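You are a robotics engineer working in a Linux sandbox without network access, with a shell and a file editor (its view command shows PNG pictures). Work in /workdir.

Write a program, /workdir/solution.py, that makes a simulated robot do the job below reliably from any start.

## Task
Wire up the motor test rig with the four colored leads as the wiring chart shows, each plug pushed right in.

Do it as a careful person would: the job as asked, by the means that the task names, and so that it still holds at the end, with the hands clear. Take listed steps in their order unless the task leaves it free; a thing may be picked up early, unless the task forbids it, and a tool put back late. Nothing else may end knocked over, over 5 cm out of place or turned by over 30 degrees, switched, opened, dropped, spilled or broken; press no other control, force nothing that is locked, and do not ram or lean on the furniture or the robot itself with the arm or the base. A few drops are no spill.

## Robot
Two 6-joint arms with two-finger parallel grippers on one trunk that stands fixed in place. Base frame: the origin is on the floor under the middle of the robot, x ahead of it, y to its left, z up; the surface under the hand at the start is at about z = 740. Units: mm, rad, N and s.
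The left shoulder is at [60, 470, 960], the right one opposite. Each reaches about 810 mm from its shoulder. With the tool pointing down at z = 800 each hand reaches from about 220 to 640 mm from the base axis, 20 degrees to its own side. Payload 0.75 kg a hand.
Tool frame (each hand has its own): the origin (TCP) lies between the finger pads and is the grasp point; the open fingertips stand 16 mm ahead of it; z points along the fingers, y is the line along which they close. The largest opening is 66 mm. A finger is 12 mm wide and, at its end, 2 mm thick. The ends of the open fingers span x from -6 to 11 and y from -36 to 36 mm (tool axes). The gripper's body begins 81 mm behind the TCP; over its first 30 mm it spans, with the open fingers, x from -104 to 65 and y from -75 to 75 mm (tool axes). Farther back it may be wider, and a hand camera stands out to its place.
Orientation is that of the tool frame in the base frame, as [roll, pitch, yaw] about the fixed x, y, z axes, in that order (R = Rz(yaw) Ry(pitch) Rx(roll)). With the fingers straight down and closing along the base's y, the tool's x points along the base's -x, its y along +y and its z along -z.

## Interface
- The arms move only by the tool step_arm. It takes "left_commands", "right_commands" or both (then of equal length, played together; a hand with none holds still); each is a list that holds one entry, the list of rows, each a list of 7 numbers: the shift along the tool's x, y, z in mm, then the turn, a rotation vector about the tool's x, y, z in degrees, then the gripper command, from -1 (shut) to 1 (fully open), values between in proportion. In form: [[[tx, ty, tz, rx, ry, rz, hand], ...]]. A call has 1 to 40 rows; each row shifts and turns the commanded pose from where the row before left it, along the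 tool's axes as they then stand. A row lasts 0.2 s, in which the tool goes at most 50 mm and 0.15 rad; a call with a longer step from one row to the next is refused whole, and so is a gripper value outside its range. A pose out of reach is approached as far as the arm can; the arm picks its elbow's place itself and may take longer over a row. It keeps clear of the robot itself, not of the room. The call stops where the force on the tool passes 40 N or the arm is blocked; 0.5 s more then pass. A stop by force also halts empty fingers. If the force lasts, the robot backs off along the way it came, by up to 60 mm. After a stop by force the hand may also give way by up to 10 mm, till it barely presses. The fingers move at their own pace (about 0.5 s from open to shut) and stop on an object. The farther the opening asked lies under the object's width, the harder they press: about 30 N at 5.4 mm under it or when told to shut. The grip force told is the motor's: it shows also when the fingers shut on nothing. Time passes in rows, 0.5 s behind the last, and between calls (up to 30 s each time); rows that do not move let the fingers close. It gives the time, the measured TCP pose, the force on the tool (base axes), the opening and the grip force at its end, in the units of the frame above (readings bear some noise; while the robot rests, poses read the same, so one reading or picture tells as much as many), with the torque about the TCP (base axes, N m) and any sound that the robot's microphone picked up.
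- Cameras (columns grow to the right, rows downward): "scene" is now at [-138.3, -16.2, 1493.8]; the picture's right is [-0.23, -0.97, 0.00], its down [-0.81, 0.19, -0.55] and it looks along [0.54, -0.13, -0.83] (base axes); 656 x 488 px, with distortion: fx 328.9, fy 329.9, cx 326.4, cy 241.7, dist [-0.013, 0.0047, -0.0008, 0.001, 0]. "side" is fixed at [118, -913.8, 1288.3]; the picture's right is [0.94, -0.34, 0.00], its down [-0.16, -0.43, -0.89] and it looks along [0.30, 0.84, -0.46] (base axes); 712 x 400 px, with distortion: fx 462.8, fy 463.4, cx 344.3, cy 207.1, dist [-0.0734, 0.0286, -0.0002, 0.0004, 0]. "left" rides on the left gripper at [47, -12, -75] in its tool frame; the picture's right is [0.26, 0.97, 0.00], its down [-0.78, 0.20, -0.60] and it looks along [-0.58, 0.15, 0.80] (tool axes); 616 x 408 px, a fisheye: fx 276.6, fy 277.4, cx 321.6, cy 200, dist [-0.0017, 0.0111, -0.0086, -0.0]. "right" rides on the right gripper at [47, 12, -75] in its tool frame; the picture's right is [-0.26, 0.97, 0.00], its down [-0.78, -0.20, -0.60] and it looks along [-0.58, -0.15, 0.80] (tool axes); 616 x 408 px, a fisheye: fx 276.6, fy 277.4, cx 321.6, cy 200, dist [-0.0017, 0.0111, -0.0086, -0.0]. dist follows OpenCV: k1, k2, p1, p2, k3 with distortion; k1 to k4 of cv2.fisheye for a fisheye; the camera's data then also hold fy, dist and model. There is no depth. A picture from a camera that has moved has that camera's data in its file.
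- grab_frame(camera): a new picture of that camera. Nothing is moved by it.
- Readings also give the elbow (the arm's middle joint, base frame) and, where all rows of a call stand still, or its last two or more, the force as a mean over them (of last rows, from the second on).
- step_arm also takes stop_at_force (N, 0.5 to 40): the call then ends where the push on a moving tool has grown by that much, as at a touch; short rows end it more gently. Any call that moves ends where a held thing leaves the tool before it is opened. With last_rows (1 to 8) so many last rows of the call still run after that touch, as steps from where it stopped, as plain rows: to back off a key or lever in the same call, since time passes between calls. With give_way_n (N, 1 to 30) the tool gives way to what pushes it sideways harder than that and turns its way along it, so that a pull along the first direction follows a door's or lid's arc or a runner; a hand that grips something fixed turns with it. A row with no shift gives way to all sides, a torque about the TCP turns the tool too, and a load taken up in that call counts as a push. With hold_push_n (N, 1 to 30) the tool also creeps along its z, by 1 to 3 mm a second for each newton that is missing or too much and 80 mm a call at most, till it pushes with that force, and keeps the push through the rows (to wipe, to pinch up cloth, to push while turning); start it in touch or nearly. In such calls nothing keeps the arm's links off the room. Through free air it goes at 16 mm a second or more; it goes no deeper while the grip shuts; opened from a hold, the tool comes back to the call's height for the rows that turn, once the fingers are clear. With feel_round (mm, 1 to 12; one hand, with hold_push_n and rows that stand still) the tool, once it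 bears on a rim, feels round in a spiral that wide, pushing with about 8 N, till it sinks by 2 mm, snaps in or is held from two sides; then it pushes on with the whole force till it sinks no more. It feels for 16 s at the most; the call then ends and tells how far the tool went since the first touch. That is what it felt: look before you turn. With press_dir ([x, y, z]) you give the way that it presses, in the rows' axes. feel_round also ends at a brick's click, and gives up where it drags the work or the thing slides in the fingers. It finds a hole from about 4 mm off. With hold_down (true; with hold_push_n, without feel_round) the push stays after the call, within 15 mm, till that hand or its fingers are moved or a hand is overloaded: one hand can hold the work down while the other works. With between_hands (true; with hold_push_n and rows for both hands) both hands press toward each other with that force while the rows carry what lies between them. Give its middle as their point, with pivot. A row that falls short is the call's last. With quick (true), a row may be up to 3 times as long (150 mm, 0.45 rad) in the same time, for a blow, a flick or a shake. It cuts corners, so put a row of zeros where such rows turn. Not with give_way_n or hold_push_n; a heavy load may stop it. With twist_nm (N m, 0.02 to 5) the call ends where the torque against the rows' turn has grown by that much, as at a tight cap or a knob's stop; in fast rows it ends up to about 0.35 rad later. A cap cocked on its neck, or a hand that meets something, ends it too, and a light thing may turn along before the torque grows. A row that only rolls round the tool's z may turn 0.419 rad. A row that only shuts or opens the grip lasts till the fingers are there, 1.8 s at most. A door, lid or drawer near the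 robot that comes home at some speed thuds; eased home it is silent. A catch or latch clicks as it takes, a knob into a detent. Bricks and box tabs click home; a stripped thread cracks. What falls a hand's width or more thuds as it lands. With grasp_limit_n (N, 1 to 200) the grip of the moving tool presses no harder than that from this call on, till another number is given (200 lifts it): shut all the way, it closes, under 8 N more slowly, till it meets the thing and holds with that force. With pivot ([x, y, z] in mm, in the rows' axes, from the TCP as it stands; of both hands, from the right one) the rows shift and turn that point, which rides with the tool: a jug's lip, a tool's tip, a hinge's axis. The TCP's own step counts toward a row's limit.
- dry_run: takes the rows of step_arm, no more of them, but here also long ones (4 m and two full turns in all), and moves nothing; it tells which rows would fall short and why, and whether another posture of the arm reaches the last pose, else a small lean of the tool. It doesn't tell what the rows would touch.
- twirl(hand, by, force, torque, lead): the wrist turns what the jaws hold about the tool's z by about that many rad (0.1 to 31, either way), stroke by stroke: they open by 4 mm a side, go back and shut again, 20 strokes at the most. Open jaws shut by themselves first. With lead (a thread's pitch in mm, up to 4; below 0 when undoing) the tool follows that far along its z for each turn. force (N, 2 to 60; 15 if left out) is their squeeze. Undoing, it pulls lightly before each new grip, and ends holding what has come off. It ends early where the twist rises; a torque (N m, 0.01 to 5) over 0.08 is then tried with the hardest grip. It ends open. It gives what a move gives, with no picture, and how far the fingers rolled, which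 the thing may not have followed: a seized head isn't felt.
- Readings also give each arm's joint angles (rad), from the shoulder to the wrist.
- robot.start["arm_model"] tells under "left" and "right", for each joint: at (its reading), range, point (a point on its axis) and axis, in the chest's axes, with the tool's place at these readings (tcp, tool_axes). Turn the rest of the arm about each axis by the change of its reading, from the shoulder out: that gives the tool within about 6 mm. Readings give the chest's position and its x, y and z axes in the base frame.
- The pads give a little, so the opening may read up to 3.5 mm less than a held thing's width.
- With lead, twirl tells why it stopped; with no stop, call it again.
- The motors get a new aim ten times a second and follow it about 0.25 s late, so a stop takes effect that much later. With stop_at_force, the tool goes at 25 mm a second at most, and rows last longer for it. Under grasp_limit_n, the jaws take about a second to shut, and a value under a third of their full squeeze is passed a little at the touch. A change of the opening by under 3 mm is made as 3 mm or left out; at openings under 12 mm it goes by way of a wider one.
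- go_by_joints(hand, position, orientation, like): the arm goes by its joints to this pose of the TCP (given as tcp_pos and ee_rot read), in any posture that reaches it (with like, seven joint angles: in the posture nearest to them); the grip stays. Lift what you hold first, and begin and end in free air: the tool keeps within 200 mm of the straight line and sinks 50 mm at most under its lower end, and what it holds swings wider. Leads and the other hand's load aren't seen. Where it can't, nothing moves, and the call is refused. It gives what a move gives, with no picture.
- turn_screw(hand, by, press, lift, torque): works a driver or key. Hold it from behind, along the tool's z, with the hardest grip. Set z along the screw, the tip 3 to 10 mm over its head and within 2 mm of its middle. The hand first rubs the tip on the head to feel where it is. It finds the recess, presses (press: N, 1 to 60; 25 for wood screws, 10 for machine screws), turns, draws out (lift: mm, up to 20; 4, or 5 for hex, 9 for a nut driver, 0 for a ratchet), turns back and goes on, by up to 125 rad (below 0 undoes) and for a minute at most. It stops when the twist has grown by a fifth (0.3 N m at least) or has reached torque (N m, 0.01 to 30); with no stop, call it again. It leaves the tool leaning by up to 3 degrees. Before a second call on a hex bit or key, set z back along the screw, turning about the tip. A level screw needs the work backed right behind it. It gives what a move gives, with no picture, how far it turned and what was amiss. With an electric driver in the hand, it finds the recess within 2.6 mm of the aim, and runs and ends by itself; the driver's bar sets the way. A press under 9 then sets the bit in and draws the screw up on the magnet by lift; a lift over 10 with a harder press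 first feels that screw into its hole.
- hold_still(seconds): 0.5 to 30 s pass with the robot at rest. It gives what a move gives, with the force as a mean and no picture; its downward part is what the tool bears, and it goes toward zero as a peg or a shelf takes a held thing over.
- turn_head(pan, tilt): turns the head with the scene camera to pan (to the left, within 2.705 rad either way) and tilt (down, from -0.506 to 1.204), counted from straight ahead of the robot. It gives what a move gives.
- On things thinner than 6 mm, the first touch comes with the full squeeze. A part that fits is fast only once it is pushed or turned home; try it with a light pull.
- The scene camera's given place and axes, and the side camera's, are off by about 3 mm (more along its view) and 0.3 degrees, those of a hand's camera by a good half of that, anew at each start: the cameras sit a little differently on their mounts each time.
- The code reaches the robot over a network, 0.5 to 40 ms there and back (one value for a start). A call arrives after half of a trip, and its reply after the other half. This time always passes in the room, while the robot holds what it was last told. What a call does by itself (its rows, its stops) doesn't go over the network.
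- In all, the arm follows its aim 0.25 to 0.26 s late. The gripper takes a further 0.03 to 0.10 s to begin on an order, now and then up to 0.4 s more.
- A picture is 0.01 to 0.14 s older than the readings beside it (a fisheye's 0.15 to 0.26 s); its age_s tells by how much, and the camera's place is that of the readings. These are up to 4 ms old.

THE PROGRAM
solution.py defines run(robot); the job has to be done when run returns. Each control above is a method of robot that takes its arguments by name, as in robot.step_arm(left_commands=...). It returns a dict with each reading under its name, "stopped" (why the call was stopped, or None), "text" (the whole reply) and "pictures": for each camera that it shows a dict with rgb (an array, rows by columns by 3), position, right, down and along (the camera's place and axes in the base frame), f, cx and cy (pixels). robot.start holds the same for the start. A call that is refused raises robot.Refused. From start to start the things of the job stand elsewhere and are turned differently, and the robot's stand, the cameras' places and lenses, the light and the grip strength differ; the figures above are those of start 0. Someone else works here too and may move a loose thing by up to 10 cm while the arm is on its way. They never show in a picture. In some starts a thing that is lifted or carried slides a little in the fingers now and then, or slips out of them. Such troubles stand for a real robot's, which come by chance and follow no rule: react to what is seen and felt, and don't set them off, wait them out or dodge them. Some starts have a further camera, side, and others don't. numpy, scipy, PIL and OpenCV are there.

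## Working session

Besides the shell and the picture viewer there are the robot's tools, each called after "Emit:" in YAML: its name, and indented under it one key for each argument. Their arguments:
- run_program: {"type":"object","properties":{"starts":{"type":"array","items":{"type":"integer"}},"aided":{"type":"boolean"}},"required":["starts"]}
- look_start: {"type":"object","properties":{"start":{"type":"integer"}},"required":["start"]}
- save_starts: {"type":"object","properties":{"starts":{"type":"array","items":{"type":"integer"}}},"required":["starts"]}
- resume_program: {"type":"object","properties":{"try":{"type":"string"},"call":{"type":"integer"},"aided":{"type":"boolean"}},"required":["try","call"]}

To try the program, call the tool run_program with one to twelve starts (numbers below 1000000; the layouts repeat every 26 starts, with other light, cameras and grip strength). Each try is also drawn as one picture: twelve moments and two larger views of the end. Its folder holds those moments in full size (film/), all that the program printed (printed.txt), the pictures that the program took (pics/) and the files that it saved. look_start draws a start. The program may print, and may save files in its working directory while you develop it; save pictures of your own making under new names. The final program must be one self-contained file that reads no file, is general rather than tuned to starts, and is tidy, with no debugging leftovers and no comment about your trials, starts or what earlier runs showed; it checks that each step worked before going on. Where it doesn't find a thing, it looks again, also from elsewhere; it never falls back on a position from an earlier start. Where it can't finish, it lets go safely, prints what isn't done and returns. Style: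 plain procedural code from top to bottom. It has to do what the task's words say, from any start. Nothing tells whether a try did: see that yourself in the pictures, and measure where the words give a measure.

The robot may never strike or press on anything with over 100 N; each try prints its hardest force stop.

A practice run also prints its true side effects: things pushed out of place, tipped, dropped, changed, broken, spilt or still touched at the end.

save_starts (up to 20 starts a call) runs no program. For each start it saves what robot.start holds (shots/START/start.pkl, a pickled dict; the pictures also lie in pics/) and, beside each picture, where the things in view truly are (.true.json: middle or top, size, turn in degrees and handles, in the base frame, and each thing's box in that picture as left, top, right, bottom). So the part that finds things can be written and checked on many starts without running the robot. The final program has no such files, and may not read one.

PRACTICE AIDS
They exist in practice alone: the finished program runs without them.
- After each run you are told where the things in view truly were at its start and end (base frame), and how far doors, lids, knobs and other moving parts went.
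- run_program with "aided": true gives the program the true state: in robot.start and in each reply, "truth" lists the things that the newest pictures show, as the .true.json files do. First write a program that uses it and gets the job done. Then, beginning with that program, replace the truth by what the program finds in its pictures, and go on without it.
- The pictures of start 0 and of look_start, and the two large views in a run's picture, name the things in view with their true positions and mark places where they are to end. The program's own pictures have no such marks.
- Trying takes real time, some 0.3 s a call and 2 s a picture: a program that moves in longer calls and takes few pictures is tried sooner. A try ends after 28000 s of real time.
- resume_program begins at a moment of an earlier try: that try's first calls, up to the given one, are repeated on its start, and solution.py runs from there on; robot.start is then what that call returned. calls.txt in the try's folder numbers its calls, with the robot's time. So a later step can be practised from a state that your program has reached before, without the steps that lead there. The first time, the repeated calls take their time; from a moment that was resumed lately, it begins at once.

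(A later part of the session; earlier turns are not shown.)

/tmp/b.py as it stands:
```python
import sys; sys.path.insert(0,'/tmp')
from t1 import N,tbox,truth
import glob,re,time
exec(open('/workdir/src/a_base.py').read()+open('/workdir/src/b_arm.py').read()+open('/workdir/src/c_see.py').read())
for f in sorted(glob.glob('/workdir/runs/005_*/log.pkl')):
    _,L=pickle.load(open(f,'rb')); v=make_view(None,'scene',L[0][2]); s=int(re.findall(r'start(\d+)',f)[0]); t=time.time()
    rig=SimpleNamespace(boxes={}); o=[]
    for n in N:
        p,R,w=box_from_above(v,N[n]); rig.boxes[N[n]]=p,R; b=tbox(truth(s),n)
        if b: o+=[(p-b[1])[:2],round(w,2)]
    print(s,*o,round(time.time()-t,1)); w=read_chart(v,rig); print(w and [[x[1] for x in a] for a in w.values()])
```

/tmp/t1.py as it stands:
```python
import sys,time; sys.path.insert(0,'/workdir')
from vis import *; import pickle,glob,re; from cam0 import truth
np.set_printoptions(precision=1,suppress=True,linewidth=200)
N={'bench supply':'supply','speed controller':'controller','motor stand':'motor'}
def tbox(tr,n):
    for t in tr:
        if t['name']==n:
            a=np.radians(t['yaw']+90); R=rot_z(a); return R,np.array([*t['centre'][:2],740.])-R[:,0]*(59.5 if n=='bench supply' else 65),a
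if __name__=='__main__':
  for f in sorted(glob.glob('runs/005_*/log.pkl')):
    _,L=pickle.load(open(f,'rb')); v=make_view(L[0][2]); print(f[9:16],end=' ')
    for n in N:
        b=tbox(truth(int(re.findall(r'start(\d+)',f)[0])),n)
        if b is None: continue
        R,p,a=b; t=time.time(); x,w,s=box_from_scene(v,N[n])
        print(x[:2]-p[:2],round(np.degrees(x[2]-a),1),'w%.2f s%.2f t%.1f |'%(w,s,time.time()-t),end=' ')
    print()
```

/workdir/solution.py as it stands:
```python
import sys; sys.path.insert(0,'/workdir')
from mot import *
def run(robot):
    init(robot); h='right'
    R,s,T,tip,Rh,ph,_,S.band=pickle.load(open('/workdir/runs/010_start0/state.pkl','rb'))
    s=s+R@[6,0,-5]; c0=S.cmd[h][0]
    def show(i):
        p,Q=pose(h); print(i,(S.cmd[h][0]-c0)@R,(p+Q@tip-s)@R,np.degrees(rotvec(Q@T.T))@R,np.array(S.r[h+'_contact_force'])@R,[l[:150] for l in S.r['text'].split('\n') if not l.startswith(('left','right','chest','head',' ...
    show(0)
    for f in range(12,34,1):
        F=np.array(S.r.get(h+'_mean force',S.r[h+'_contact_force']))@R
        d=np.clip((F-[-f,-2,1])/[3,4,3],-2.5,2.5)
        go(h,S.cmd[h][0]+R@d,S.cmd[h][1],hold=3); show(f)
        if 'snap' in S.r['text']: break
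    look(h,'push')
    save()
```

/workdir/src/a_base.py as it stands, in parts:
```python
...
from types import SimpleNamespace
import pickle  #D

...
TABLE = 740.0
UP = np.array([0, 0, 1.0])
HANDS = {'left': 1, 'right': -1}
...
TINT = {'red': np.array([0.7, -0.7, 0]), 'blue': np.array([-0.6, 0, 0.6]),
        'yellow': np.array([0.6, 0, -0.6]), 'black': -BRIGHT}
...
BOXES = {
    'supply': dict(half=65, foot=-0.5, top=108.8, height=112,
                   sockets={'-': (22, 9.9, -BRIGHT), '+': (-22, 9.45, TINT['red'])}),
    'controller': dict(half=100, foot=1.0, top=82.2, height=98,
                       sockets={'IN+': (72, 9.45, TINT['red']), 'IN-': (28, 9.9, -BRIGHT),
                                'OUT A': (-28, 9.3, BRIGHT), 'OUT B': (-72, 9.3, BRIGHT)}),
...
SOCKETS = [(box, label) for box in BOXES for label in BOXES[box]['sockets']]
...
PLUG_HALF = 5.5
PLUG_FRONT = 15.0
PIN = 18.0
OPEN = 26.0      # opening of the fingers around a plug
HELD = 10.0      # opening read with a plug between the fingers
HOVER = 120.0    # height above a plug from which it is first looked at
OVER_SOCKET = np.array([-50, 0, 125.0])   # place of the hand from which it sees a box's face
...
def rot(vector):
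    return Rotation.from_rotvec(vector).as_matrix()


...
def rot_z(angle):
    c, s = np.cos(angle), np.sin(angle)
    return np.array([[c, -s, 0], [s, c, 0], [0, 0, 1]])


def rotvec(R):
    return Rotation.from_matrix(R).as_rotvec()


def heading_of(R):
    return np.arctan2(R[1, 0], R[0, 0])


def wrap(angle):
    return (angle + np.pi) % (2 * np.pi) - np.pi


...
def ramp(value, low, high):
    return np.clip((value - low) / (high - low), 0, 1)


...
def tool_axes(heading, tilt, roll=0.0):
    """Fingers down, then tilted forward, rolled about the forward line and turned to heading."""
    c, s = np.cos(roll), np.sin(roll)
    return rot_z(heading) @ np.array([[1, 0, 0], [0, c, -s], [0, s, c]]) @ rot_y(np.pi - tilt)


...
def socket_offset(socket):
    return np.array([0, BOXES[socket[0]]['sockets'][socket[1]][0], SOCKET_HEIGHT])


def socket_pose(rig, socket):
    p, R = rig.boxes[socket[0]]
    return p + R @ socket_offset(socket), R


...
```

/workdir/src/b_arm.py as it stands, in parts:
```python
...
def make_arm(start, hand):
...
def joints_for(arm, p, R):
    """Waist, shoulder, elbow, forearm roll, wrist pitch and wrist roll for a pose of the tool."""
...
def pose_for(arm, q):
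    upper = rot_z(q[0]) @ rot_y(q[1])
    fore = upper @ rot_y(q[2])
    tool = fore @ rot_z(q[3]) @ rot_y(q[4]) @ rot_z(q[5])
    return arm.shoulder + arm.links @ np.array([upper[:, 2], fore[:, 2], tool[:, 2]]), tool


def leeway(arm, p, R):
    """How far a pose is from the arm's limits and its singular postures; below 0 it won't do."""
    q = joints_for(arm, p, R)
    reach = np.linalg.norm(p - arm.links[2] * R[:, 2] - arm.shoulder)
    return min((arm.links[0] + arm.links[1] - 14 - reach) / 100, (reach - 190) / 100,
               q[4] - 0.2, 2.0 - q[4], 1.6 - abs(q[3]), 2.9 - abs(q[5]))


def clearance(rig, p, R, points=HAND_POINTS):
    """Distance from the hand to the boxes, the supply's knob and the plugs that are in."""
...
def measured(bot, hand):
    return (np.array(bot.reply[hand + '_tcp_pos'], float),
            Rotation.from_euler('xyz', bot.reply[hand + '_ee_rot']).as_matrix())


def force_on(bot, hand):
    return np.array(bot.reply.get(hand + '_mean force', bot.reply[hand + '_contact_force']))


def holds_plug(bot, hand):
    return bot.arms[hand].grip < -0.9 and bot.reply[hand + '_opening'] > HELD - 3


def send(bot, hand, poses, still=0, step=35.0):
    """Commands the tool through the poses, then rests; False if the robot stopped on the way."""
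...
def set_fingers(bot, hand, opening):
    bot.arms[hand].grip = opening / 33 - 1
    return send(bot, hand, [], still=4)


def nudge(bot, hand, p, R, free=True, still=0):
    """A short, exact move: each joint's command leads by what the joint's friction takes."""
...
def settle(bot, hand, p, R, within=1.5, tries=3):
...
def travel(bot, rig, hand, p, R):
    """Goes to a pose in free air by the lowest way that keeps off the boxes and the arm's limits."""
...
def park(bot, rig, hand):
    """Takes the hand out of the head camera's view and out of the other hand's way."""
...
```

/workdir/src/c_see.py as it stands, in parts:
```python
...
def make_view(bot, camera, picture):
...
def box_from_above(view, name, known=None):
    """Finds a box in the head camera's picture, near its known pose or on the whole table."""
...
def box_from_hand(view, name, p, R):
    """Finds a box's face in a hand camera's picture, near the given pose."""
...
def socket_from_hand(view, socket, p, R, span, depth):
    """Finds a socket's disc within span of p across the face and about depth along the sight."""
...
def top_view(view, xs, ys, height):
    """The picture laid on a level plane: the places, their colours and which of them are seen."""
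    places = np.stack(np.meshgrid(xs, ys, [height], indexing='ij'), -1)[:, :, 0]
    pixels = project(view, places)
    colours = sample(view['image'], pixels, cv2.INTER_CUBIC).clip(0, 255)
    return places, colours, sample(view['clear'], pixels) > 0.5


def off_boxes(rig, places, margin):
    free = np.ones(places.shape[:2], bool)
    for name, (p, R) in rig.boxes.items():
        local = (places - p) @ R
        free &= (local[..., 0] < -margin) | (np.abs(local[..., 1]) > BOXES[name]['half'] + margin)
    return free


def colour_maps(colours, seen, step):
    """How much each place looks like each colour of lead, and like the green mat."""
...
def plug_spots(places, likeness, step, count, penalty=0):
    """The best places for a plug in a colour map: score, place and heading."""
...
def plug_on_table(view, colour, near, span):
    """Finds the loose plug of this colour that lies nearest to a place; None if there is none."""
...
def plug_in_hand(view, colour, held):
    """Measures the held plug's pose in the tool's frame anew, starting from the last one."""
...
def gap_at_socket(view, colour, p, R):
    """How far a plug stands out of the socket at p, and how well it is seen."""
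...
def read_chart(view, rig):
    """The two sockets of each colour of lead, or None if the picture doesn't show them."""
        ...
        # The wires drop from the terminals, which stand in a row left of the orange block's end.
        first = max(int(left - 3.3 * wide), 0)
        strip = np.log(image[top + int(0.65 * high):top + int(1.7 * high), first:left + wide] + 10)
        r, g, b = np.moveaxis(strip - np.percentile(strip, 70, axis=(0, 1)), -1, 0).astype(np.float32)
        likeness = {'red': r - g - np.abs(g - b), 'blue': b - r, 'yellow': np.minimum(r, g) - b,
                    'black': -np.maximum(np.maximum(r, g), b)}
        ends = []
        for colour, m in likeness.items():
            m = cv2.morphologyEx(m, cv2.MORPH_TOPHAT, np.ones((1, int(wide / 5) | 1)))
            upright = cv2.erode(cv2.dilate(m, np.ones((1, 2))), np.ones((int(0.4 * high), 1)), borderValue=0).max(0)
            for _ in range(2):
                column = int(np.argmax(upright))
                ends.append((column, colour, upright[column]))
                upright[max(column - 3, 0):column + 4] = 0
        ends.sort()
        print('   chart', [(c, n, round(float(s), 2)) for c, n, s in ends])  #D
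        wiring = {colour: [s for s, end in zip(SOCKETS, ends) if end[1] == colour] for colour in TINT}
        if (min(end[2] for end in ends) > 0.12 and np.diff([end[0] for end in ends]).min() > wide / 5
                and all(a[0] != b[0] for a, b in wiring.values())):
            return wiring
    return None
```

```bash
cd /workdir/src && python - <<'E'
s=open('c_see.py').read()
s=s.replace("m = cv2.morphologyEx(m, cv2.MORPH_TOPHAT, np.ones((1, int(wide / 5) | 1)))","m = np.minimum(m, cv2.morphologyEx(m, cv2.MORPH_TOPHAT, np.ones((1, int(wide / 5) | 1))))")
s=s.replace("""        if (min(end[2] for end in ends) > 0.12 and np.diff([end[0] for end in ends]).min() > wide / 5
                and all(a[0] != b[0] for a, b in wiring.values())):
""","""        spacing = np.diff([end[0] for end in ends]) / wide
        in_pairs = np.all(np.abs(spacing[::2] - 0.32) < 0.13) and spacing[3] < min(spacing[1], spacing[5])
        if in_pairs and min(end[2] for end in ends) > 0.12 and all(a[0] != b[0] for a, b in wiring.values()):
""")
open('c_see.py','w').write(s)
E
cat > d_job.py <<'E'

# ---------------------------------------------------------------- overview

def survey(bot, rig, pan=0.0):
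    """Looks at the whole table with the hands out of the way and finds the boxes anew."""
    for hand in HANDS:
        park(bot, rig, hand)
    if pan != bot.pan:
        bot.reply, bot.pan = bot.robot.turn_head(pan=pan, tilt=0.85), pan
    bot.tag = ('survey',)  #D
    view = look(bot, 'scene')
    boxes = {}
    for name in BOXES:
        p, R, share = box_from_above(view, name, rig.boxes.get(name))
        if name in rig.boxes and (share < 0.7 or np.linalg.norm(p - rig.boxes[name][0]) > 8):
            p, R, share = max((p, R, share), box_from_above(view, name), key=lambda found: found[2])
        if name not in rig.boxes or share < 0.7 or np.linalg.norm(p - rig.boxes[name][0]) > 3: print(' box', name, p, round(np.degrees(heading_of(R))), round(share, 2))  #D
        if share < 0.5:
            return None
        boxes[name] = p, R
    rig.boxes = boxes
    places, colours, seen = top_view(view, np.arange(170, 640, 2.0), np.arange(-600, 600, 2.0), TABLE + PLUG_HALF)
    free = off_boxes(rig, places, 4)
    maps = colour_maps(colours, seen & free, 2.0)
    mat = cv2.morphologyEx(maps['mat'].astype(np.uint8), cv2.MORPH_OPEN, np.ones((9, 9)))
    _, labels, stats, _ = cv2.connectedComponentsWithStats(cv2.morphologyEx(mat, cv2.MORPH_CLOSE, np.ones((17, 17))))
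    if len(stats) < 2:
        return None
    hull = cv2.convexHull(cv2.findNonZero((labels == 1 + np.argmax(stats[1:, 4])).astype(np.uint8)))
    on_mat = cv2.fillConvexPoly(np.zeros_like(mat), hull, 1)
    rig.map = SimpleNamespace(places=places, likeness=maps,
                              off_mat=2 * cv2.distanceTransform(1 - on_mat, cv2.DIST_L2, 3),
                              clutter=np.max([maps[c] for c in TINT] + [~free, on_mat == 0], 0))
    return view


def loose_plugs(rig, colour, count):
    """The likeliest loose plugs of a colour in the overview, without those looked for in vain."""
    penalty = 0.5 * ramp(rig.map.off_mat, 0, 30)
    for other, place in rig.in_vain:
        if other == colour:
            penalty = penalty + (np.linalg.norm(rig.map.places - place, axis=-1) < 25)
    spots = plug_spots(rig.map.places, rig.map.likeness[colour], 2.0, count + 1, penalty)
    print(' spots', colour, [(s.p[:2], round(np.degrees(s.heading)), round(float(s.score), 2)) for s in spots])  #D
    return [spot for spot in spots[:count] if spot.score > 0.4]


# ---------------------------------------------------------------- planning

def grasp_pose(plug, tilt, backward=False):
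    """The hand's pose with the fingertips on the table, beside the middle of a plug's body."""
    heading = plug.heading + np.pi * backward
    tips = plug.p - 3 * rot_z(plug.heading)[:, 0] - PLUG_HALF * UP
    R = tool_axes(heading, tilt)
    return tips - R @ [2.5, 0, 18] + (3.5 + 5 * np.sin(tilt)) * UP, R


def strain(arm, rig, poses):
    """A cost for passing close to limits or things; infinite where a pose can't be taken."""
    room = min(leeway(arm, *pose) for pose in poses)
    if room < 0:
        return np.inf
    gap = min(clearance(rig, *pose) for pose in poses)
    return np.inf if gap < 3 else 3 * ramp(room, 0.25, 0) ** 2 + 8 * ramp(gap, 16, 3) ** 2


def grasp_strain(arm, rig, plug, tilt, backward=False):
    p, R = grasp_pose(plug, tilt, backward)
    return strain(arm, rig, [(p + height * UP, R) for height in (0, 50, HOVER - 15)])


def ways_to_plug_in(bot, rig, socket):
    """For each hand and tilt of the fingers that will do at a socket: the cost and the best roll."""
    p, R = socket_pose(rig, socket)
    ways = {}
    for hand, tilt in itertools.product(HANDS, (0.25, 0.35, 0.45, 0.55, 0.62)):
        options = []
        for roll in (0, 0.15, -0.15, 0.3, -0.3, 0.45, -0.45):
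            T = tool_axes(heading_of(R), tilt, roll)
            home = p - (PLUG_FRONT + 3) * R[:, 0] - T @ [2.5, 0, 16]
            poses = [(home, T), (home - 50 * R[:, 0], T), (p + R @ OVER_SOCKET, T)]
            options.append((strain(bot.arms[hand], rig, poses) + 3 * abs(roll) + 6 * abs(tilt - 0.42), roll))
        if min(options)[0] < np.inf:
            ways[hand, tilt] = min(options)
    return ways


def plan_direct(bot, rig, plug, socket, ways):
    """The easiest way to take a plug from where it lies right to a socket, if there is one."""
    moves = [SimpleNamespace(cost=cost + grasp_strain(bot.arms[hand], rig, plug, tilt), plug=plug, hand=hand,
                             tilt=tilt, backward=False, roll=roll, socket=socket, lay_at=None)
             for (hand, tilt), (cost, roll) in ways.items()]
    return min((move for move in moves if move.cost < np.inf), key=lambda move: move.cost, default=None)


def plan_relay(bot, rig, plug, socket, ways, anchor):
    """The easiest way to lay a plug on a free place from which it can go right to a socket."""
    grasps = sorted((grasp_strain(bot.arms[hand], rig, plug, tilt, backward) + 2 * abs(tilt - 0.25) + backward,
                     hand, tilt, backward)
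                    for hand, tilt, backward in itertools.product(HANDS, (0, 0.12, 0.25, 0.4, 0.55), (False, True)))
    grasps = [grasp for grasp in grasps if grasp[0] < np.inf][:4]
    clutter = cv2.blur(rig.map.clutter.astype(np.float32), (35, 35))[::10, ::10]
    places = rig.map.places[::10, ::10]
    target = socket_pose(rig, socket)[0]
    cost = 40 * clutter + (np.linalg.norm(places - plug.p, axis=-1) + np.linalg.norm(places - target, axis=-1)) / 150
    cost += np.abs(places[..., 1]) / 100
    if anchor is not None:
        cost += np.maximum(np.linalg.norm(places - anchor, axis=-1) - 230, 0) / 8
    best = None
    for k in np.argsort(cost, axis=None)[:400]:
        place, base = places.reshape(-1, 3)[k], cost.flat[k]
        if not grasps or best and base + grasps[0][0] + min(ways.values())[0] > best.cost:
            break
        for heading in np.radians(range(-90, 91, 30)):
            laid = SimpleNamespace(p=place, heading=heading)
            pulled = np.cos(heading - np.arctan2(*(place - (plug.p if anchor is None else anchor))[1::-1]))
            for first, hand, tilt, backward in grasps:
                total = base + first + 1 - pulled + grasp_strain(bot.arms[hand], rig, laid, tilt, backward)
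                if total < (best.cost if best else np.inf):
                    onward = plan_direct(bot, rig, laid, socket, ways)
                    if onward and (not best or total + onward.cost < best.cost):
                        best = SimpleNamespace(cost=total + onward.cost, plug=plug, hand=hand, tilt=tilt,
                                               backward=backward, socket=socket, lay_at=laid)
    return best


def plan_move(bot, rig, colour, plugs):
    """What to do next with a lead: a plug, the hand that takes it and where it goes."""
    free = [socket for socket in rig.wiring[colour] if socket not in rig.filled]
    taken = [socket_pose(rig, socket) for socket in rig.wiring[colour] if socket in rig.filled]
    anchor = taken[0][0] - 40 * taken[0][1][:, 0] if taken else None
    ways = {socket: ways_to_plug_in(bot, rig, socket) for socket in free}
    pairs = [(plug, socket) for plug in plugs for socket in free if ways[socket]]
    direct = [plan_direct(bot, rig, plug, socket, ways[socket]) for plug, socket in pairs]

    def burden(plug, socket):
        return np.linalg.norm(plug.p - socket_pose(rig, socket)[0]) ** 2 / 200 ** 2

    def with_other_end(move):
        rest = [min(other.cost, 10) + burden(*pair) if other else 10 + burden(*pair)
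                for pair, other in zip(pairs, direct) if pair[0] is not move.plug and pair[1] != move.socket]
        return move.cost + 1.5 * burden(move.plug, move.socket) + sum(rest)

    move = min(filter(None, direct), key=with_other_end, default=None)
    if move and move.cost < 6:
        return move
    for plug, socket in sorted(pairs, key=lambda pair: burden(*pair)):
        relay = plan_relay(bot, rig, plug, socket, ways[socket], anchor)
        if relay:
            onward = plan_direct(bot, rig, relay.lay_at, socket, ways[socket])
            return move if move and move.cost < onward.cost + 4 else relay
    return move


# ---------------------------------------------------------------- taking and laying down

def lower_to_table(bot, hand, p, R):
    """Lowers the fingertips to about p, till they touch."""
    if not (settle(bot, hand, p + 12 * UP, R, 2) and nudge(bot, hand, p + 7 * UP, R, still=2)):
        return False
    bearing = force_on(bot, hand)[2]
    for height in np.arange(4, -10, -2.0):
        if not nudge(bot, hand, p + height * UP, R, free=False, still=2):
            return False
        if measured(bot, hand)[0][2] > p[2] + height + 1.2 and force_on(bot, hand)[2] > bearing + 3:
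            break
    print('   down', measured(bot, hand)[0] - p, height, force_on(bot, hand), round(bearing, 1))  #D
    return True


def approach(bot, rig, colour, plugs):
    """Brings a hand over one of the plugs; returns the move that suits it as it is seen from there."""
    for _ in range(4):
        move = plan_move(bot, rig, colour, plugs)
        if not move:
            return None
        print(' plan', move.hand, move.plug.p, round(np.degrees(move.plug.heading)), 'tilt', move.tilt, move.backward, move.socket, move.lay_at or move.roll, round(move.cost, 1))  #D
        park(bot, rig, next(hand for hand in HANDS if hand != move.hand))
        p, R = grasp_pose(move.plug, move.tilt, move.backward)
        bot.arms[move.hand].grip = OPEN / 33 - 1
        if not travel(bot, rig, move.hand, p + (HOVER - 15) * UP, R):
            return None
        bot.tag = ('hover', colour, move.plug.p)  #D
        seen = plug_on_table(look(bot, move.hand), colour, move.plug.p, 50)
        if not seen:
            rig.in_vain.append((colour, move.plug.p))
            return None
        if np.linalg.norm((seen.p - move.plug.p)[:2]) < 25 and abs(wrap(seen.heading - move.plug.heading)) < 0.35:
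            move.plug = seen
            return move
        plugs = [seen]
    return None


def take(bot, rig, colour, move):
    """Takes the plug under the hand; returns its pose in the tool's frame, or None."""
    hand, plug = move.hand, move.plug
    for height in (50, 24):
        p, R = grasp_pose(plug, move.tilt, move.backward)
        if not settle(bot, hand, p + height * UP, R, 3):
            return None
        bot.tag = ('near', colour, plug.p)  #D
        plug = plug_on_table(look(bot, hand), colour, plug.p, 20)
        if not plug:
            return None
    p, R = grasp_pose(plug, move.tilt, move.backward)
    if not (lower_to_table(bot, hand, p, R) and set_fingers(bot, hand, 0)):
        return None
    tcp, T = measured(bot, hand)
    held = (plug.p - tcp) @ T * [1, 0, 1], T.T @ rot_z(plug.heading)
    print('   grip', bot.reply[hand + '_opening'], bot.reply[hand + '_gripper_force'], tcp - p)  #D
    if abs(bot.reply[hand + '_opening'] - HELD) > 1.8 or not nudge(bot, hand, p + 50 * UP, R, free=False):
        return None
    if move.lay_at:
        return held if holds_plug(bot, hand) else None
    bot.tag = ('held', colour, held)  #D
    seen, share = plug_in_hand(look(bot, hand), colour, held)
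    print('   held', held[0], seen[0], np.degrees(rotvec(held[1].T @ seen[1])), round(share, 2))  #D
    return seen if holds_plug(bot, hand) else None


def let_go(bot, hand):
    """Opens the fingers and lifts them clear of the plug."""
    p, R = measured(bot, hand)
    set_fingers(bot, hand, OPEN)
    return nudge(bot, hand, p + 30 * UP - 5 * R[:, 2], R, free=False)


def lay_down(bot, rig, move):
    p, R = grasp_pose(move.lay_at, move.tilt, move.backward)
    done = travel(bot, rig, move.hand, p + 50 * UP, R) and lower_to_table(bot, move.hand, p, R)
    return let_go(bot, move.hand) and done


# ---------------------------------------------------------------- plugging in

def find_socket(bot, rig, hand, socket, T):
    """Looks at the box from above its face; returns the socket's pose as this hand sees it."""
    p, R = socket_pose(rig, socket)
    for aside in (0, 25 * HANDS[hand]):
        if not travel(bot, rig, hand, p + R @ (OVER_SOCKET + [0, aside, 0]), T):
            return None
        bot.tag = ('box', socket, rig.boxes[socket[0]])  #D
        foot, Q, share = box_from_hand(look(bot, hand), socket[0], *rig.boxes[socket[0]])
        print('   box', socket, (foot + Q @ socket_offset(socket) - p) @ R, np.degrees(rotvec(R.T @ Q)), round(share, 2))  #D
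        if share > 0.5:
            return foot + Q @ socket_offset(socket), Q
    return None


def push_home(bot, hand, R, rest, depth):
    """Pushes ever harder along the socket, steering the sideways force to rest, till the snap."""
    arm = bot.arms[hand]
    for push in (9, 12, 14, 16, 18, 19, 20, 21, 22, 23, 24, 25, 26, 27):
        lacking = force_on(bot, hand) @ R - rest + [push, 0, 0]
        step = np.clip(lacking / [3, 4, 3], -2.5, 2.5)
        step[2] += 0.4 * max(step[0], 0) * (depth() > 10)
        if not send(bot, hand, [(arm.command[0] + R @ step, arm.command[1])], still=3):
            return False
        print('     push', push, round(depth(), 1), force_on(bot, hand) @ R - rest, bot.reply[hand + '_opening'])  #D
        if 'snap' in bot.reply['text']:
            return True
        if depth() > PIN + 9:
            return False
    return False


def plug_in(bot, rig, colour, move, held):
    """Carries the held plug to its socket and pushes it in; True if it snapped home."""
    hand, socket = move.hand, move.socket
    found = find_socket(bot, rig, hand, socket, tool_axes(heading_of(rig.boxes[socket[0]][1]), move.tilt, move.roll))
    if not found or not holds_plug(bot, hand):
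        return False
    hole, R = found
    T = R @ rot([move.roll, 0, 0]) @ held[1].T
    aim = np.zeros(3)

    def tip():
        return held[0] + (PLUG_FRONT + PIN) * held[1][:, 0]

    def place(depth):
        return hole + R @ (aim + [depth, 0, 0]) - T @ tip(), T

    def error():
        p, Q = measured(bot, hand)
        return (p + Q @ tip() - hole) @ R

    def look_again(span, depth):
        nonlocal hole, held
        bot.tag = ('socket', colour, socket, hole, R, held)  #D
        view = look(bot, hand)
        held, plug_share = plug_in_hand(view, colour, held)
        seen, share = socket_from_hand(view, socket, hole, R, span, depth)
        moved = (seen - hole) @ R  #D
        if share > 0.4:
            hole = seen
        print('   socket moved', moved, round(share, 2), 'tip', tip(), round(plug_share, 2), 'error', error())  #D
        return share > 0.4 and holds_plug(bot, hand)

    if not send(bot, hand, [(place(-40)[0] + 80 * UP, T), place(-40)]):
        return False
    if not (nudge(bot, hand, *place(-34)) and nudge(bot, hand, *place(-28)) and look_again(12, 8)):
        return False
    if not (nudge(bot, hand, *place(-22)) and nudge(bot, hand, *place(-17)) and look_again(5, 4)):
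        return False
    for dy, dz in ((0, 0), (0, 0), (0, -1.5), (0, 1.5), (1.5, 0), (-1.5, 0), (0, -3), (0, 3)):
        aim[1:] = dy, dz
        if not (nudge(bot, hand, *place(-12)) and nudge(bot, hand, *place(-8)) and look_again(3, 0.5)):
            return False
        if not (nudge(bot, hand, *place(-5.5)) and nudge(bot, hand, *place(-3), still=3)):
            return False
        rest = force_on(bot, hand) @ R
        print('     rest', rest, error())  #D
        for depth in np.arange(-0.5, 11, 2.5):
            if not nudge(bot, hand, *place(depth), free=False, still=2):
                return False
            print('     in', depth, error(), force_on(bot, hand) @ R - rest)  #D
            if (force_on(bot, hand) @ R - rest)[0] < -8:
                break
        if error()[0] > 6.5:
            done = push_home(bot, hand, R, rest, lambda: error()[0])
            bot.tag = ('home', colour, socket, hole, R, held, done)  #D
            look(bot, hand)  #D
            return done
        # The tip is on the face: that tells how far away the face is.
        sight = hole - measured(bot, hand)[0] - T @ [47, -12 * HANDS[hand], -75]
        hole = hole + sight / (sight @ R[:, 0]) * (error()[0] - 0.5)
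        look_again(3, 0.1)
        if not nudge(bot, hand, *place(-17), free=False):
            return False
    return False


def check_socket(bot, rig, hand, colour, socket, T):
    """How far the plug stands out of its socket, seen from above; None if it isn't seen there."""
    p, R = socket_pose(rig, socket)
    if not travel(bot, rig, hand, p + R @ OVER_SOCKET, T):
        return None
    bot.tag = ('check', colour, socket, rig.boxes[socket[0]])  #D
    view = look(bot, hand)
    foot, Q, box_share = box_from_hand(view, socket[0], *rig.boxes[socket[0]])
    gap, share = gap_at_socket(view, colour, foot + Q @ socket_offset(socket), Q)
    print('   check', socket, (foot + Q @ socket_offset(socket) - p) @ R, round(box_share, 2), 'gap', round(gap, 1), round(share, 2))  #D
    return gap if min(share, box_share) > 0.35 else None


def next_step(bot, rig, colour):
    """One move toward connecting a lead."""
    missing = sum(socket not in rig.filled for socket in rig.wiring[colour])
    move = approach(bot, rig, colour, loose_plugs(rig, colour, missing))
    if not move:
        return
    hand = move.hand
    held = take(bot, rig, colour, move)
    if not held:
        let_go(bot, hand)
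    elif move.lay_at:
        lay_down(bot, rig, move)
    else:
        snapped = plug_in(bot, rig, colour, move, held)
        p, T = measured(bot, hand)
        nudge(bot, hand, p, T, free=False)
        let_go(bot, hand)
        check_socket(bot, rig, hand, colour, move.socket, T)
        if snapped:
            rig.filled.append(move.socket)
            print(f'{colour} lead is in {move.socket[0]} {move.socket[1]}')


def run(robot):
    bot = SimpleNamespace(robot=robot, reply=robot.start, pan=None,
                          arms={hand: make_arm(robot.start, hand) for hand in HANDS})
    bot.log, bot.tag = [], None  #D
    for hand, arm in bot.arms.items():
        arm.command = measured(bot, hand)
    rig = SimpleNamespace(boxes={}, wiring=None, filled=[], in_vain=[], map=None)
    try:  #D
        wire_up(bot, rig)
    finally:  #D
        pickle.dump((robot.start['arm_model'], bot.log), open('log.pkl', 'wb'))  #D


def wire_up(bot, rig):
    for pan in (0.0, 0.15, -0.15):
        view = survey(bot, rig, pan)
        rig.wiring = view and read_chart(view, rig)
        if rig.wiring:
            break
    else:
        print('Not done: the rig or its chart was not found.')
        return
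    # Leads between near sockets go first, so that the longer runs lie around them.
    for colour in sorted(rig.wiring, key=lambda c: np.ptp([SOCKETS.index(s) for s in rig.wiring[c]])):
        for _ in range(6):
            if all(socket in rig.filled for socket in rig.wiring[colour]):
                break
            print('==', colour, round(bot.reply['t']))  #D
            next_step(bot, rig, colour)
            survey(bot, rig)
    print('filled', len(rig.filled))  #D
E
cat > /workdir/build.py <<'E'
import sys,re
src=''.join(open('/workdir/src/'+f).read() for f in('a_base.py','b_arm.py','c_see.py','d_job.py'))
if len(sys.argv)>1 and sys.argv[1]=='final':
    out=[];ded=False
    for l in src.split('\n'):
        if l.rstrip().endswith('#D'):
            if l.strip().startswith('try:'): ded=True
            if l.strip().startswith('finally:'): ded=False
            continue
        out.append(l[4:] if ded else l)
    src='\n'.join(out)
else:
    src=src.replace("import pickle  #D","import pickle, builtins\n_f=[]\ndef print(*a):\n    if not _f: _f.append(open('dbg.txt','w'))\n    builtins.print(*a,file=_f[0],flush=True)\n    if str(a[0]).startswith(('Not','All','filled')): builtins.print(*a)")
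open('/workdir/solution.py','w').write(src)
E
cd /workdir
python build.py; python /tmp/b.py | grep -v '^ *chart' | cut -c1-80 | grep '^\[' | sort | uniq -c
cat > /tmp/c.py <<'E'
import glob,re,time,sys
exec(open('/workdir/solution.py').read()); del print
for f in sorted(glob.glob('/workdir/runs/005_*/log.pkl')):
    am,L=pickle.load(open(f,'rb')); s=int(re.findall(r'start(\d+)',f)[0]); st=pickle.load(open(f'/workdir/shots/{s}/start.pkl','rb'))
    bot=SimpleNamespace(arms={h:make_arm(st,h) for h in HANDS},pan=0.,reply=st)
    for h,a in bot.arms.items(): a.parked=True
    if s==0: print(joints_for(bot.arms['right'],*measured(bot,'right'))*1e3,st['right_joint angles'],bot.arms['right'].links, pose_for(bot.arms['right'],joints_for(bot.arms['right'],*measured(bot,'right')))[0],st['right_tcp_pos'])
    look=lambda bot,c:make_view(bot,c,L[0][2])
    rig=SimpleNamespace(boxes={}, wiring=None, filled=[], in_vain=[], map=None)
    P=print; print=lambda *a:None
    v=survey(bot,rig); rig.wiring=read_chart(v,rig); P('start',s,{x[1]:sorted((round(float(c),1),h[0],t,r) for (h,t),(c,r) in ways_to_plug_in(bot,rig,x).items())[:1] for x in SOCKETS})
    for c in TINT:
        t=time.time(); m=plan_move(bot,rig,c,loose_plugs(rig,c,2))
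        P('  ',c,m and (m.hand,m.plug.p[:2],m.tilt,m.backward,m.socket[1],(m.lay_at.p[:2],round(np.degrees(m.lay_at.heading))) if m.lay_at else m.roll,round(float(m.cost),1)),round(time.time()-t,1))
    print=P
E
python /tmp/c.py
```

```text
     10 [['+', 'IN+'], ['OUT B', 'M1'], ['OUT A', 'M2'], ['-', 'IN-']]
[ 473.9  154.3 1566.2    0.9 1430.7  472.1] [0.473, -0.042, 0.0, 1.763, 0.002, 1.431, 0.469] [305.9 300.  199.7] [ 363.8 -314.  1017.7] [363.8, -314.0, 1017.7]
start 0 {'-': [(1.2, 'l', 0.45, -0.15)], '+': [(2.6, 'l', 0.62, 0)], 'IN+': [(0.8, 'r', 0.45, 0)], 'IN-': [(0.7, 'r', 0.45, 0)], 'OUT A': [(0.7, 'r', 0.45, 0)], 'OUT B': [(0.7, 'r', 0.45, 0)], 'M1': [(1.2, 'r', 0.35, 0)], 'M2': [(1.2, 'r', 0.35, 0)]}
   red ('right', array([406., -78.]), 0.45, False, 'IN+', 0, 0.8) 0.3
   blue ('right', array([ 458., -116.]), 0.45, False, 'OUT B', 0, 0.7) 0.3
   yellow ('right', array([412., -34.]), 0.45, False, 'OUT A', 0, 0.7) 0.3
   black ('right', array([ 454., -434.]), 0.25, False, 'IN-', 0, 5.7) 0.3
start 13 {'-': [(1.3, 'l', 0.45, -0.15)], '+': [(2.6, 'l', 0.62, 0)], 'IN+': [(0.7, 'l', 0.45, 0)], 'IN-': [(0.7, 'r', 0.45, 0)], 'OUT A': [(0.7, 'r', 0.45, 0)], 'OUT B': [(0.7, 'r', 0.45, 0)], 'M1': [(0.7, 'r', 0.45, 0)], 'M2': [(0.7, 'r', 0.45, 0)]}
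   red ('left', array([352., -14.]), 0.45, False, 'IN+', 0, 0.7) 0.3
   blue ('right', array([388.,   6.]), 0.45, False, 'OUT B', 0, 0.7) 0.3
   yellow ('left', array([396., 156.]), 0.45, False, 'OUT A', -0.45, 2.1) 0.3
   black ('right', array([ 364., -208.]), 0.45, False, 'IN-', 0, 0.8) 0.3
start 18 {'-': [(1.2, 'l', 0.45, -0.15)], '+': [(3.1, 'l', 0.62, -0.15)], 'IN+': [(0.7, 'l', 0.45, 0)], 'IN-': [(0.7, 'l', 0.45, 0)], 'OUT A': [(1.0, 'l', 0.45, 0)], 'OUT B': [(0.7, 'r', 0.45, 0)], 'M1': [(0.7, 'r', 0.45, 0)], 'M2': [(0.7, 'r', 0.45, 0)]}
   red ('left', array([388., 168.]), 0.45, False, 'IN+', 0, 1.0) 0.3
   blue ('right', array([428.,   6.]), 0.45, False, 'OUT B', 0, 0.8) 0.3
   yellow ('left', array([418., 230.]), 0.45, False, 'OUT A', 0, 1.0) 0.3
   black ('right', array([ 412., -142.]), 0.45, False, 'IN-', 0.45, 2.1) 0.3
start 19 {'-': [(2.1, 'l', 0.35, -0.15)], '+': [(3.2, 'l', 0.55, 0.3)], 'IN+': [(0.7, 'l', 0.45, 0)], 'IN-': [(0.7, 'l', 0.45, 0)], 'OUT A': [(0.7, 'l', 0.45, 0)], 'OUT B': [(0.7, 'l', 0.45, 0)], 'M1': [(0.7, 'r', 0.45, 0)], 'M2': [(0.7, 'r', 0.45, 0)]}
   red ('left', array([446., 148.]), 0.45, False, 'IN+', 0, 0.7) 0.3
   blue ('right', array([478., -80.]), 0.45, False, 'M1', 0, 0.8) 0.3
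   yellow ('left', array([450., 274.]), 0.35, False, 'OUT A', 0, 2.3) 0.3
   black ('left', array([340.,   8.]), 0.45, False, 'IN-', 0, 0.7) 0.3
start 2 {'-': [(1.2, 'l', 0.45, -0.15)], '+': [(3.7, 'l', 0.62, -0.3)], 'IN+': [(0.7, 'l', 0.45, 0)], 'IN-': [(0.7, 'l', 0.45, 0)], 'OUT A': [(0.7, 'r', 0.45, 0)], 'OUT B': [(0.7, 'r', 0.45, 0)], 'M1': [(0.7, 'r', 0.45, 0)], 'M2': [(0.7, 'r', 0.45, 0)]}
   red ('left', array([388., 116.]), 0.35, False, 'IN+', 0, 1.3) 0.3
   blue ('right', array([406., -70.]), 0.45, False, 'OUT B', 0, 0.7) 0.3
   yellow ('left', array([382., 224.]), 0.35, False, 'OUT A', -0.15, 3.7) 0.3
   black ('right', array([ 480., -330.]), 0.35, False, 'IN-', 0.15, 4.0) 0.3
start 21 {'-': [(1.2, 'l', 0.45, -0.15)], '+': [(2.6, 'l', 0.62, 0)], 'IN+': [(1.6, 'l', 0.45, -0.3)], 'IN-': [(1.2, 'r', 0.45, 0.15)], 'OUT A': [(0.7, 'r', 0.45, 0)], 'OUT B': [(0.7, 'r', 0.45, 0)], 'M1': [(0.7, 'r', 0.45, 0)], 'M2': [(0.7, 'r', 0.45, 0)]}
   red ('right', array([468., -24.]), 0.45, False, 'IN+', 0.3, 1.9) 0.3
   blue ('right', array([ 446., -186.]), 0.45, False, 'M1', 0, 1.1) 0.3
   yellow ('right', array([356.,  36.]), 0.45, False, 'M2', 0, 0.7) 0.3
   black ('right', array([ 396., -280.]), 0.12, False, 'IN-', (array([490., -80.]), 30), 4.5) 0.3
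start 23 {'-': [(1.9, 'l', 0.35, -0.15)], '+': [(2.6, 'l', 0.62, 0.3)], 'IN+': [(0.7, 'l', 0.45, 0)], 'IN-': [(0.7, 'l', 0.45, 0)], 'OUT A': [(0.7, 'l', 0.45, 0)], 'OUT B': [(0.7, 'r', 0.45, 0)], 'M1': [(0.7, 'r', 0.45, 0)], 'M2': [(0.7, 'r', 0.45, 0)]}
   red ('left', array([402.,  86.]), 0.45, False, 'IN+', 0, 0.7) 0.3
   blue ('left', array([472.,  -6.]), 0.45, False, 'OUT B', -0.3, 1.6) 0.3
   yellow ('left', array([476., 316.]), 0.35, False, 'OUT A', -0.15, 2.9) 0.3
   black ('right', array([ 408., -160.]), 0.45, False, 'IN-', 0.45, 3.7) 0.3
start 3 {'-': [(1.3, 'l', 0.55, 0)], '+': [(2.6, 'l', 0.62, 0)], 'IN+': [(0.7, 'l', 0.45, 0)], 'IN-': [(0.7, 'l', 0.45, 0)], 'OUT A': [(0.7, 'r', 0.45, 0)], 'OUT B': [(0.7, 'r', 0.45, 0)], 'M1': [(0.7, 'r', 0.45, 0)], 'M2': [(0.7, 'r', 0.45, 0)]}
   red ('left', array([430.,   6.]), 0.45, False, 'IN+', 0, 0.7) 0.3
   blue ('left', array([420.,  56.]), 0.45, False, 'OUT B', -0.45, 2.1) 0.3
   yellow ('left', array([382., 188.]), 0.35, False, 'OUT A', -0.3, 3.9) 0.3
   black ('right', array([ 374., -212.]), 0.45, False, 'IN-', 0.3, 1.6) 0.3
start 7 {'-': [(1.3, 'l', 0.55, 0)], '+': [(2.6, 'l', 0.62, 0)], 'IN+': [(0.9, 'l', 0.45, 0)], 'IN-': [(1.6, 'r', 0.45, 0.3)], 'OUT A': [(0.7, 'r', 0.45, 0)], 'OUT B': [(0.7, 'r', 0.45, 0)], 'M1': [(1.6, 'r', 0.35, 0.15)], 'M2': [(0.7, 'r', 0.45, 0)]}
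   red ('right', array([442., -36.]), 0.45, False, 'IN+', 0.45, 2.3) 0.3
   blue ('right', array([ 480., -142.]), 0.45, False, 'OUT B', 0, 0.7) 0.3
   yellow ('left', array([456., 184.]), 0.45, False, 'OUT A', -0.45, 3.5) 0.3
   black ('right', array([ 420., -354.]), 0.45, False, 'IN-', 0.3, 1.6) 0.3
start 9 {'-': [(2.5, 'l', 0.55, 0.15)], '+': [(2.6, 'l', 0.62, 0.3)], 'IN+': [(0.7, 'l', 0.45, 0)], 'IN-': [(0.7, 'l', 0.45, 0)], 'OUT A': [(0.7, 'l', 0.45, 0)], 'OUT B': [(0.7, 'l', 0.45, 0)], 'M1': [(0.7, 'r', 0.45, 0)], 'M2': [(0.7, 'r', 0.45, 0)]}
   red ('left', array([356., 150.]), 0.35, False, 'IN+', 0, 2.2) 0.3
   blue ('left', array([362., -30.]), 0.45, False, 'OUT B', 0, 0.7) 0.3
   yellow ('left', array([310., 218.]), 0.45, False, 'OUT A', 0, 3.0) 0.3
   black ('right', array([ 328., -160.]), 0.45, False, 'IN-', 0.3, 2.1) 0.3
```

Emit:
run_program:
  starts: [0]

```text
start 0: the program ran to its end; ended at 1024 s after 939 calls; force stops 1, the hardest at 54 N; side effects: none; picture: runs/018_start0/film.png
truly, at the start (base frame, mm): red lead middle [295.0, -43.0, 744.0]; red plug middle [400.0, 11.0, 745.0], turned -85.0 degrees; red plug middle [407.0, -79.0, 745.0], turned -85.0 degrees; black lead middle [343.0, -412.0, 743.0]; black plug middle [441.0, -349.0, 745.0], turned -80.0 degrees; black plug middle [458.0, -437.0, 745.0], turned -80.0 degrees; yellow lead middle [312.0, 26.0, 743.0]; yellow plug middle [426.0, 53.0, 745.0], turned -99.0 degrees; yellow plug middle [412.0, -36.0, 745.0], turned -99.0 degrees; blue lead middle [359.0, -179.0, 743.0]; blue plug middle [459.0, -117.0, 745.0], turned -81.0 degrees; blue plug middle [473.0, -206.0, 745.0], turned -81.0 degrees; bench supply middle [590.0, 99.0, 796.0], turned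 -89.0 degrees; speed controller middle [584.0, -95.0, 789.0], turned -90.0 degrees; motor stand middle [630.0, -294.0, 806.0], turned -84.0 degrees; distance sensor middle [468.0, 375.0, 763.0], turned -90.0 degrees
truly, at the end (base frame, mm): red lead middle [370.0, 9.0, 745.0]; red plug middle [462.0, 34.0, 745.0], turned -106.0 degrees; red plug middle [491.0, -11.0, 745.0], turned -84.0 degrees; black lead middle [343.0, -411.0, 743.0]; black plug middle [441.0, -340.0, 745.0], turned -75.0 degrees; black plug middle [458.0, -437.0, 745.0], turned -80.0 degrees; yellow lead middle [312.0, 25.0, 743.0]; yellow plug middle [426.0, 53.0, 745.0], turned -99.0 degrees; yellow plug middle [412.0, -36.0, 745.0], turned -99.0 degrees; blue lead middle [392.0, -259.0, 744.0]; blue plug middle [477.0, -201.0, 746.0], turned 142.0 degrees; blue plug middle [489.0, -236.0, 748.0], turned 86.0 degrees; rover controller middle [339.0, 403.0, 749.0], turned -98.0 degrees; gear motor middle [338.0, 498.0, 751.0], turned -175.0 degrees; distance sensor middle [468.0, 375.0, 763.0], turned -90.0 degrees; lithium cell middle [474.0, 432.0, 755.0], turned -90.0 degrees
filled 0
```

```bash
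cd /workdir; wc -l runs/018_start0/dbg.txt; head -90 runs/018_start0/dbg.txt | cut -c1-200
```

```text
436 runs/018_start0/dbg.txt
 box supply [532.3  99.7 740. ] 1 0.85
 box controller [519.6 -92.9 740. ] 0 0.95
 box motor [ 563.7 -298.7  740. ] 6 0.93
   chart [(13, 'black', 1.42), (23, 'red', 0.51), (47, 'red', 0.45), (57, 'black', 1.35), (69, 'yellow', 0.39), (79, 'blue', 0.5), (104, 'blue', 0.45), (113, 'yellow', 0.39)]
== red 6
 spots red [(array([406., -78.]), 0, 1.13), (array([398.,  12.]), 0, 1.11), (array([234., -40.]), 100, 0.49)]
 plan right [406.  -78.  745.5] 0 tilt 0.45 False ('controller', 'IN+') 0 0.8
   table red [400.3 -87.3 738.3] -174 score 0.87 share 0.73
 plan right [400.3 -87.3 738.3] -174 tilt 0.35 False ('controller', 'IN+') 0.15 2.1
   table red [390.3 -70.9 740.4] 7 score 1.13 share 0.79
 plan right [390.3 -70.9 740.4] 7 tilt 0.45 False ('controller', 'IN+') 0 0.8
   table red [404.  -87.4 735.6] 5 score 1.04 share 0.99
   table red [407.2 -88.3 738.8] 5 score 1.10 share 0.95
   table red [409.1 -88.7 738.5] 5 score 1.15 share 0.99
   down [1.6 0.8 0.6] -2.0 [-6.8 -7.3  8.3] 2.2
   grip 9.9 30.1 [2.8 0.2 0.6]
   held [ 2.8  0.  18.7] [ 1.2 -2.1 20.2] [-0.   1.4 -0.1] 0.66
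   box ('controller', 'IN+') [-4.7 -5.5 -7.6] [0.4 1.6 2.2] 0.96
   socket moved [ 3.8 -3.4  1.1] 0.79 tip [-29.1  -1.9  36.5] 0.55 error [-29.5   2.8  -2.7]
   socket moved [0.5 0.  0.5] 0.65 tip [-29.3  -2.2  37.7] 0.61 error [-18.4  -1.   -2.1]
   socket moved [-0.   0.2  0.9] 0.53 tip [-29.4  -2.1  37.5] 0.61 error [-7.7  0.2 -0.7]
     rest [-6.  -7.6  1.5] [-2.7  0.1 -0.6]
     in -0.5 [ 0.2  0.5 -0.2] [-0.6  0.  -0.1]
     in 2.0 [ 2.4 -0.  -0.9] [-0.5 -0.1 -0.3]
     in 4.5 [ 5.2  0.1 -0.5] [-0.8 -0.2 -0.2]
     in 7.0 [ 6.8  0.5 -1.1] [-1.1 -0.4 -0.6]
     in 9.5 [ 6.8  1.1 -1.8] [-2.5 -0.7 -0.1]
     push 9 6.9 [-5.6 -1.7  0.2] 9.9
     push 12 6.9 [-6.7 -0.9  0.7] 9.9
     push 14 7.2 [-9.8 -3.5  1.7] 9.9
     push 16 7.3 [-11.2  -3.5   2. ] 9.9
     push 18 7.3 [-13.1  -4.7   2. ] 9.9
     push 19 7.6 [-14.1  -4.5   1.8] 9.9
     push 20 7.9 [-14.3  -3.2   1.7] 9.9
     push 21 9.6 [-13.5  -1.8   1. ] 9.9
     push 22 10.8 [-13.8  -1.5   0.8] 9.9
     push 23 12.0 [-13.8  -0.8   0. ] 9.9
     push 24 13.4 [-13.8  -0.5  -0.9] 9.9
     push 25 14.9 [-13.7  -0.2  -1.8] 9.9
     push 26 19.0 [-11.6   2.   -2.3] 9.9
     push 27 22.1 [-11.2   1.4  -2.2] 9.9
   check ('controller', 'IN+') [10.9  3.8 -7.2] 0.93 gap -4.5 0.21
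 box controller [528.  -84.4 740. ] -6 0.96
== red 97
 spots red [(array([436.,  40.]), 10, 1.14), (array([500.,  -6.]), 20, 1.12), (array([390.,  34.]), -170, 0.41)]
 plan right [500.   -6.  745.5] 20 tilt 0.45 False ('controller', 'IN+') 0.15 1.2
   table red [494.4 -12.8 740.9] -154 score 0.88 share 0.72
 plan right [494.4 -12.8 740.9] -154 tilt 0.55 True ('controller', 'IN+') namespace(p=array([ 430. , -160. ,  745.5]), heading=np.float64(-1.5707963267948966)) 6.8
   table red [499.7 -13.4 737.3] 26 score 1.08 share 0.90
 plan right [499.7 -13.4 737.3] 26 tilt 0.55 False ('controller', 'IN+') 0.15 1.7
   table red [499.6 -13.7 737.7] 26 score 1.14 share 0.88
   table red [502.7 -14.6 738.3] 26 score 1.12 share 0.84
   table red [503.5 -15.1 739.6] 26 score 1.12 share 0.78
   down [1.3 2.8 0.9] -4.0 [-5.  -4.5  6.2] 2.7
   grip 9.9 29.8 [0.4 3.9 0.8]
   held [ 2.6 -0.  19.7] [ 2.  -2.3 17.2] [0.  0.1 0.7] 0.48
   box ('controller', 'IN+') [-1.6 -8.  -7.1] [-0.2  1.   1.9] 0.83
   socket moved [ 3.6 -2.1  1. ] 0.75 tip [-27.5  -1.1  38.3] 0.5 error [-27.5   3.5  -2.4]
   socket moved [ 0.4 -0.2 -0. ] 0.56 tip [-27.3  -1.3  38.8] 0.5 error [-16.2  -0.7  -0.1]
   socket moved [-0.  -1.9 -1.5] 0.11 tip [-28.3  -1.4  39.4] 0.6 error [-7.6 -0.1 -0.4]
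   check ('controller', 'IN+') [-1.  -8.1 -7.4] 0.92 gap -4.0 0.14
== red 149
 spots red [(array([442.,  36.]), -10, 1.17), (array([480., -10.]), 10, 1.12), (array([338., -42.]), -170, 0.42)]
 plan right [480.  -10.  745.5] 10 tilt 0.45 False ('controller', 'IN+') 0.15 1.2
   table red [475.6 -17.2 742.7] -168 score 0.91 share 0.75
 plan right [475.6 -17.2 742.7] -168 tilt 0.4 True ('controller', 'IN+') namespace(p=array([410. , -80. , 745.5]), heading=np.float64(-1.0471975511965976)) 5.8
   table red [476.4 -16.  739. ] 13 score 1.01 share 0.88
 plan right [476.4 -16.  739. ] 13 tilt 0.45 False ('controller', 'IN+') 0.15 1.2
   table red [479.6 -16.9 736.5] 13 score 1.19 share 0.91
   table red [482.7 -18.1 737.2] 13 score 1.16 share 0.85
   table red [484.7 -18.5 737.9] 13 score 1.17 share 0.83
   down [1.5 3.1 1.2] -4.0 [-3.6 -2.8  6.8] 1.9
   grip 9.9 29.7 [1.1 4.  1.3]
   held [ 2.4 -0.  19.7] [-0.2 -2.3 20.1] [-0.   0.7  0.8] 0.54
   box ('controller', 'IN+') [-2.8 -5.3 -5.9] [0.3 1.  2.2] 0.89
   socket moved [ 3.9 -3.6  1. ] 0.75 tip [-30.5  -1.9  35.2] 0.58 error [-31.2   2.5  -2. ]
   socket moved [ 0.8 -0.1  0.4] 0.71 tip [-31.1  -1.8  35.7] 0.59 error [-17.1   0.8  -0.5]
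   socket moved [ 0.  -1.8  0.9] 0.21 tip [-30.8  -1.8  35.6] 0.56 error [-7.8  1.  -0. ]
   check ('controller', 'IN+') [-1.4 -5.7 -5.6] 1.0 gap -4.7 0.2
== red 199
 spots red [(array([482., -20.]), 0, 1.16), (array([450.,  36.]), -10, 1.14), (array([404.,  50.]), 160, 0.47)]
 plan right [482.  -20.  745.5] 0 tilt 0.45 False ('controller', 'IN+') 0.15 1.2
   table red [475.2 -28.  740.2] -179 score 0.89 share 0.69
 plan right [475.2 -28.  740.2] -179 tilt 0.4 True ('controller', 'IN+') namespace(p=array([410. , -80. , 745.5]), heading=np.float64(-1.0471975511965976)) 5.9
   table red [476.6 -26.9 737.2] 2 score 1.03 share 0.99
 plan right [476.6 -26.9 737.2] 2 tilt 0.45 False ('controller', 'IN+') 0.15 1.2
   table red [478.4 -27.9 736. ] 1 score 1.18 share 1.00
   table red [482.6 -29.7 736.4] 1 score 1.19 share 0.99
   table red [483.2 -29.9 737.8] 1 score 1.22 share 0.96
   down [0.5 1.3 0.4] -2.0 [-0.6  1.8 11.3] 2.8
```

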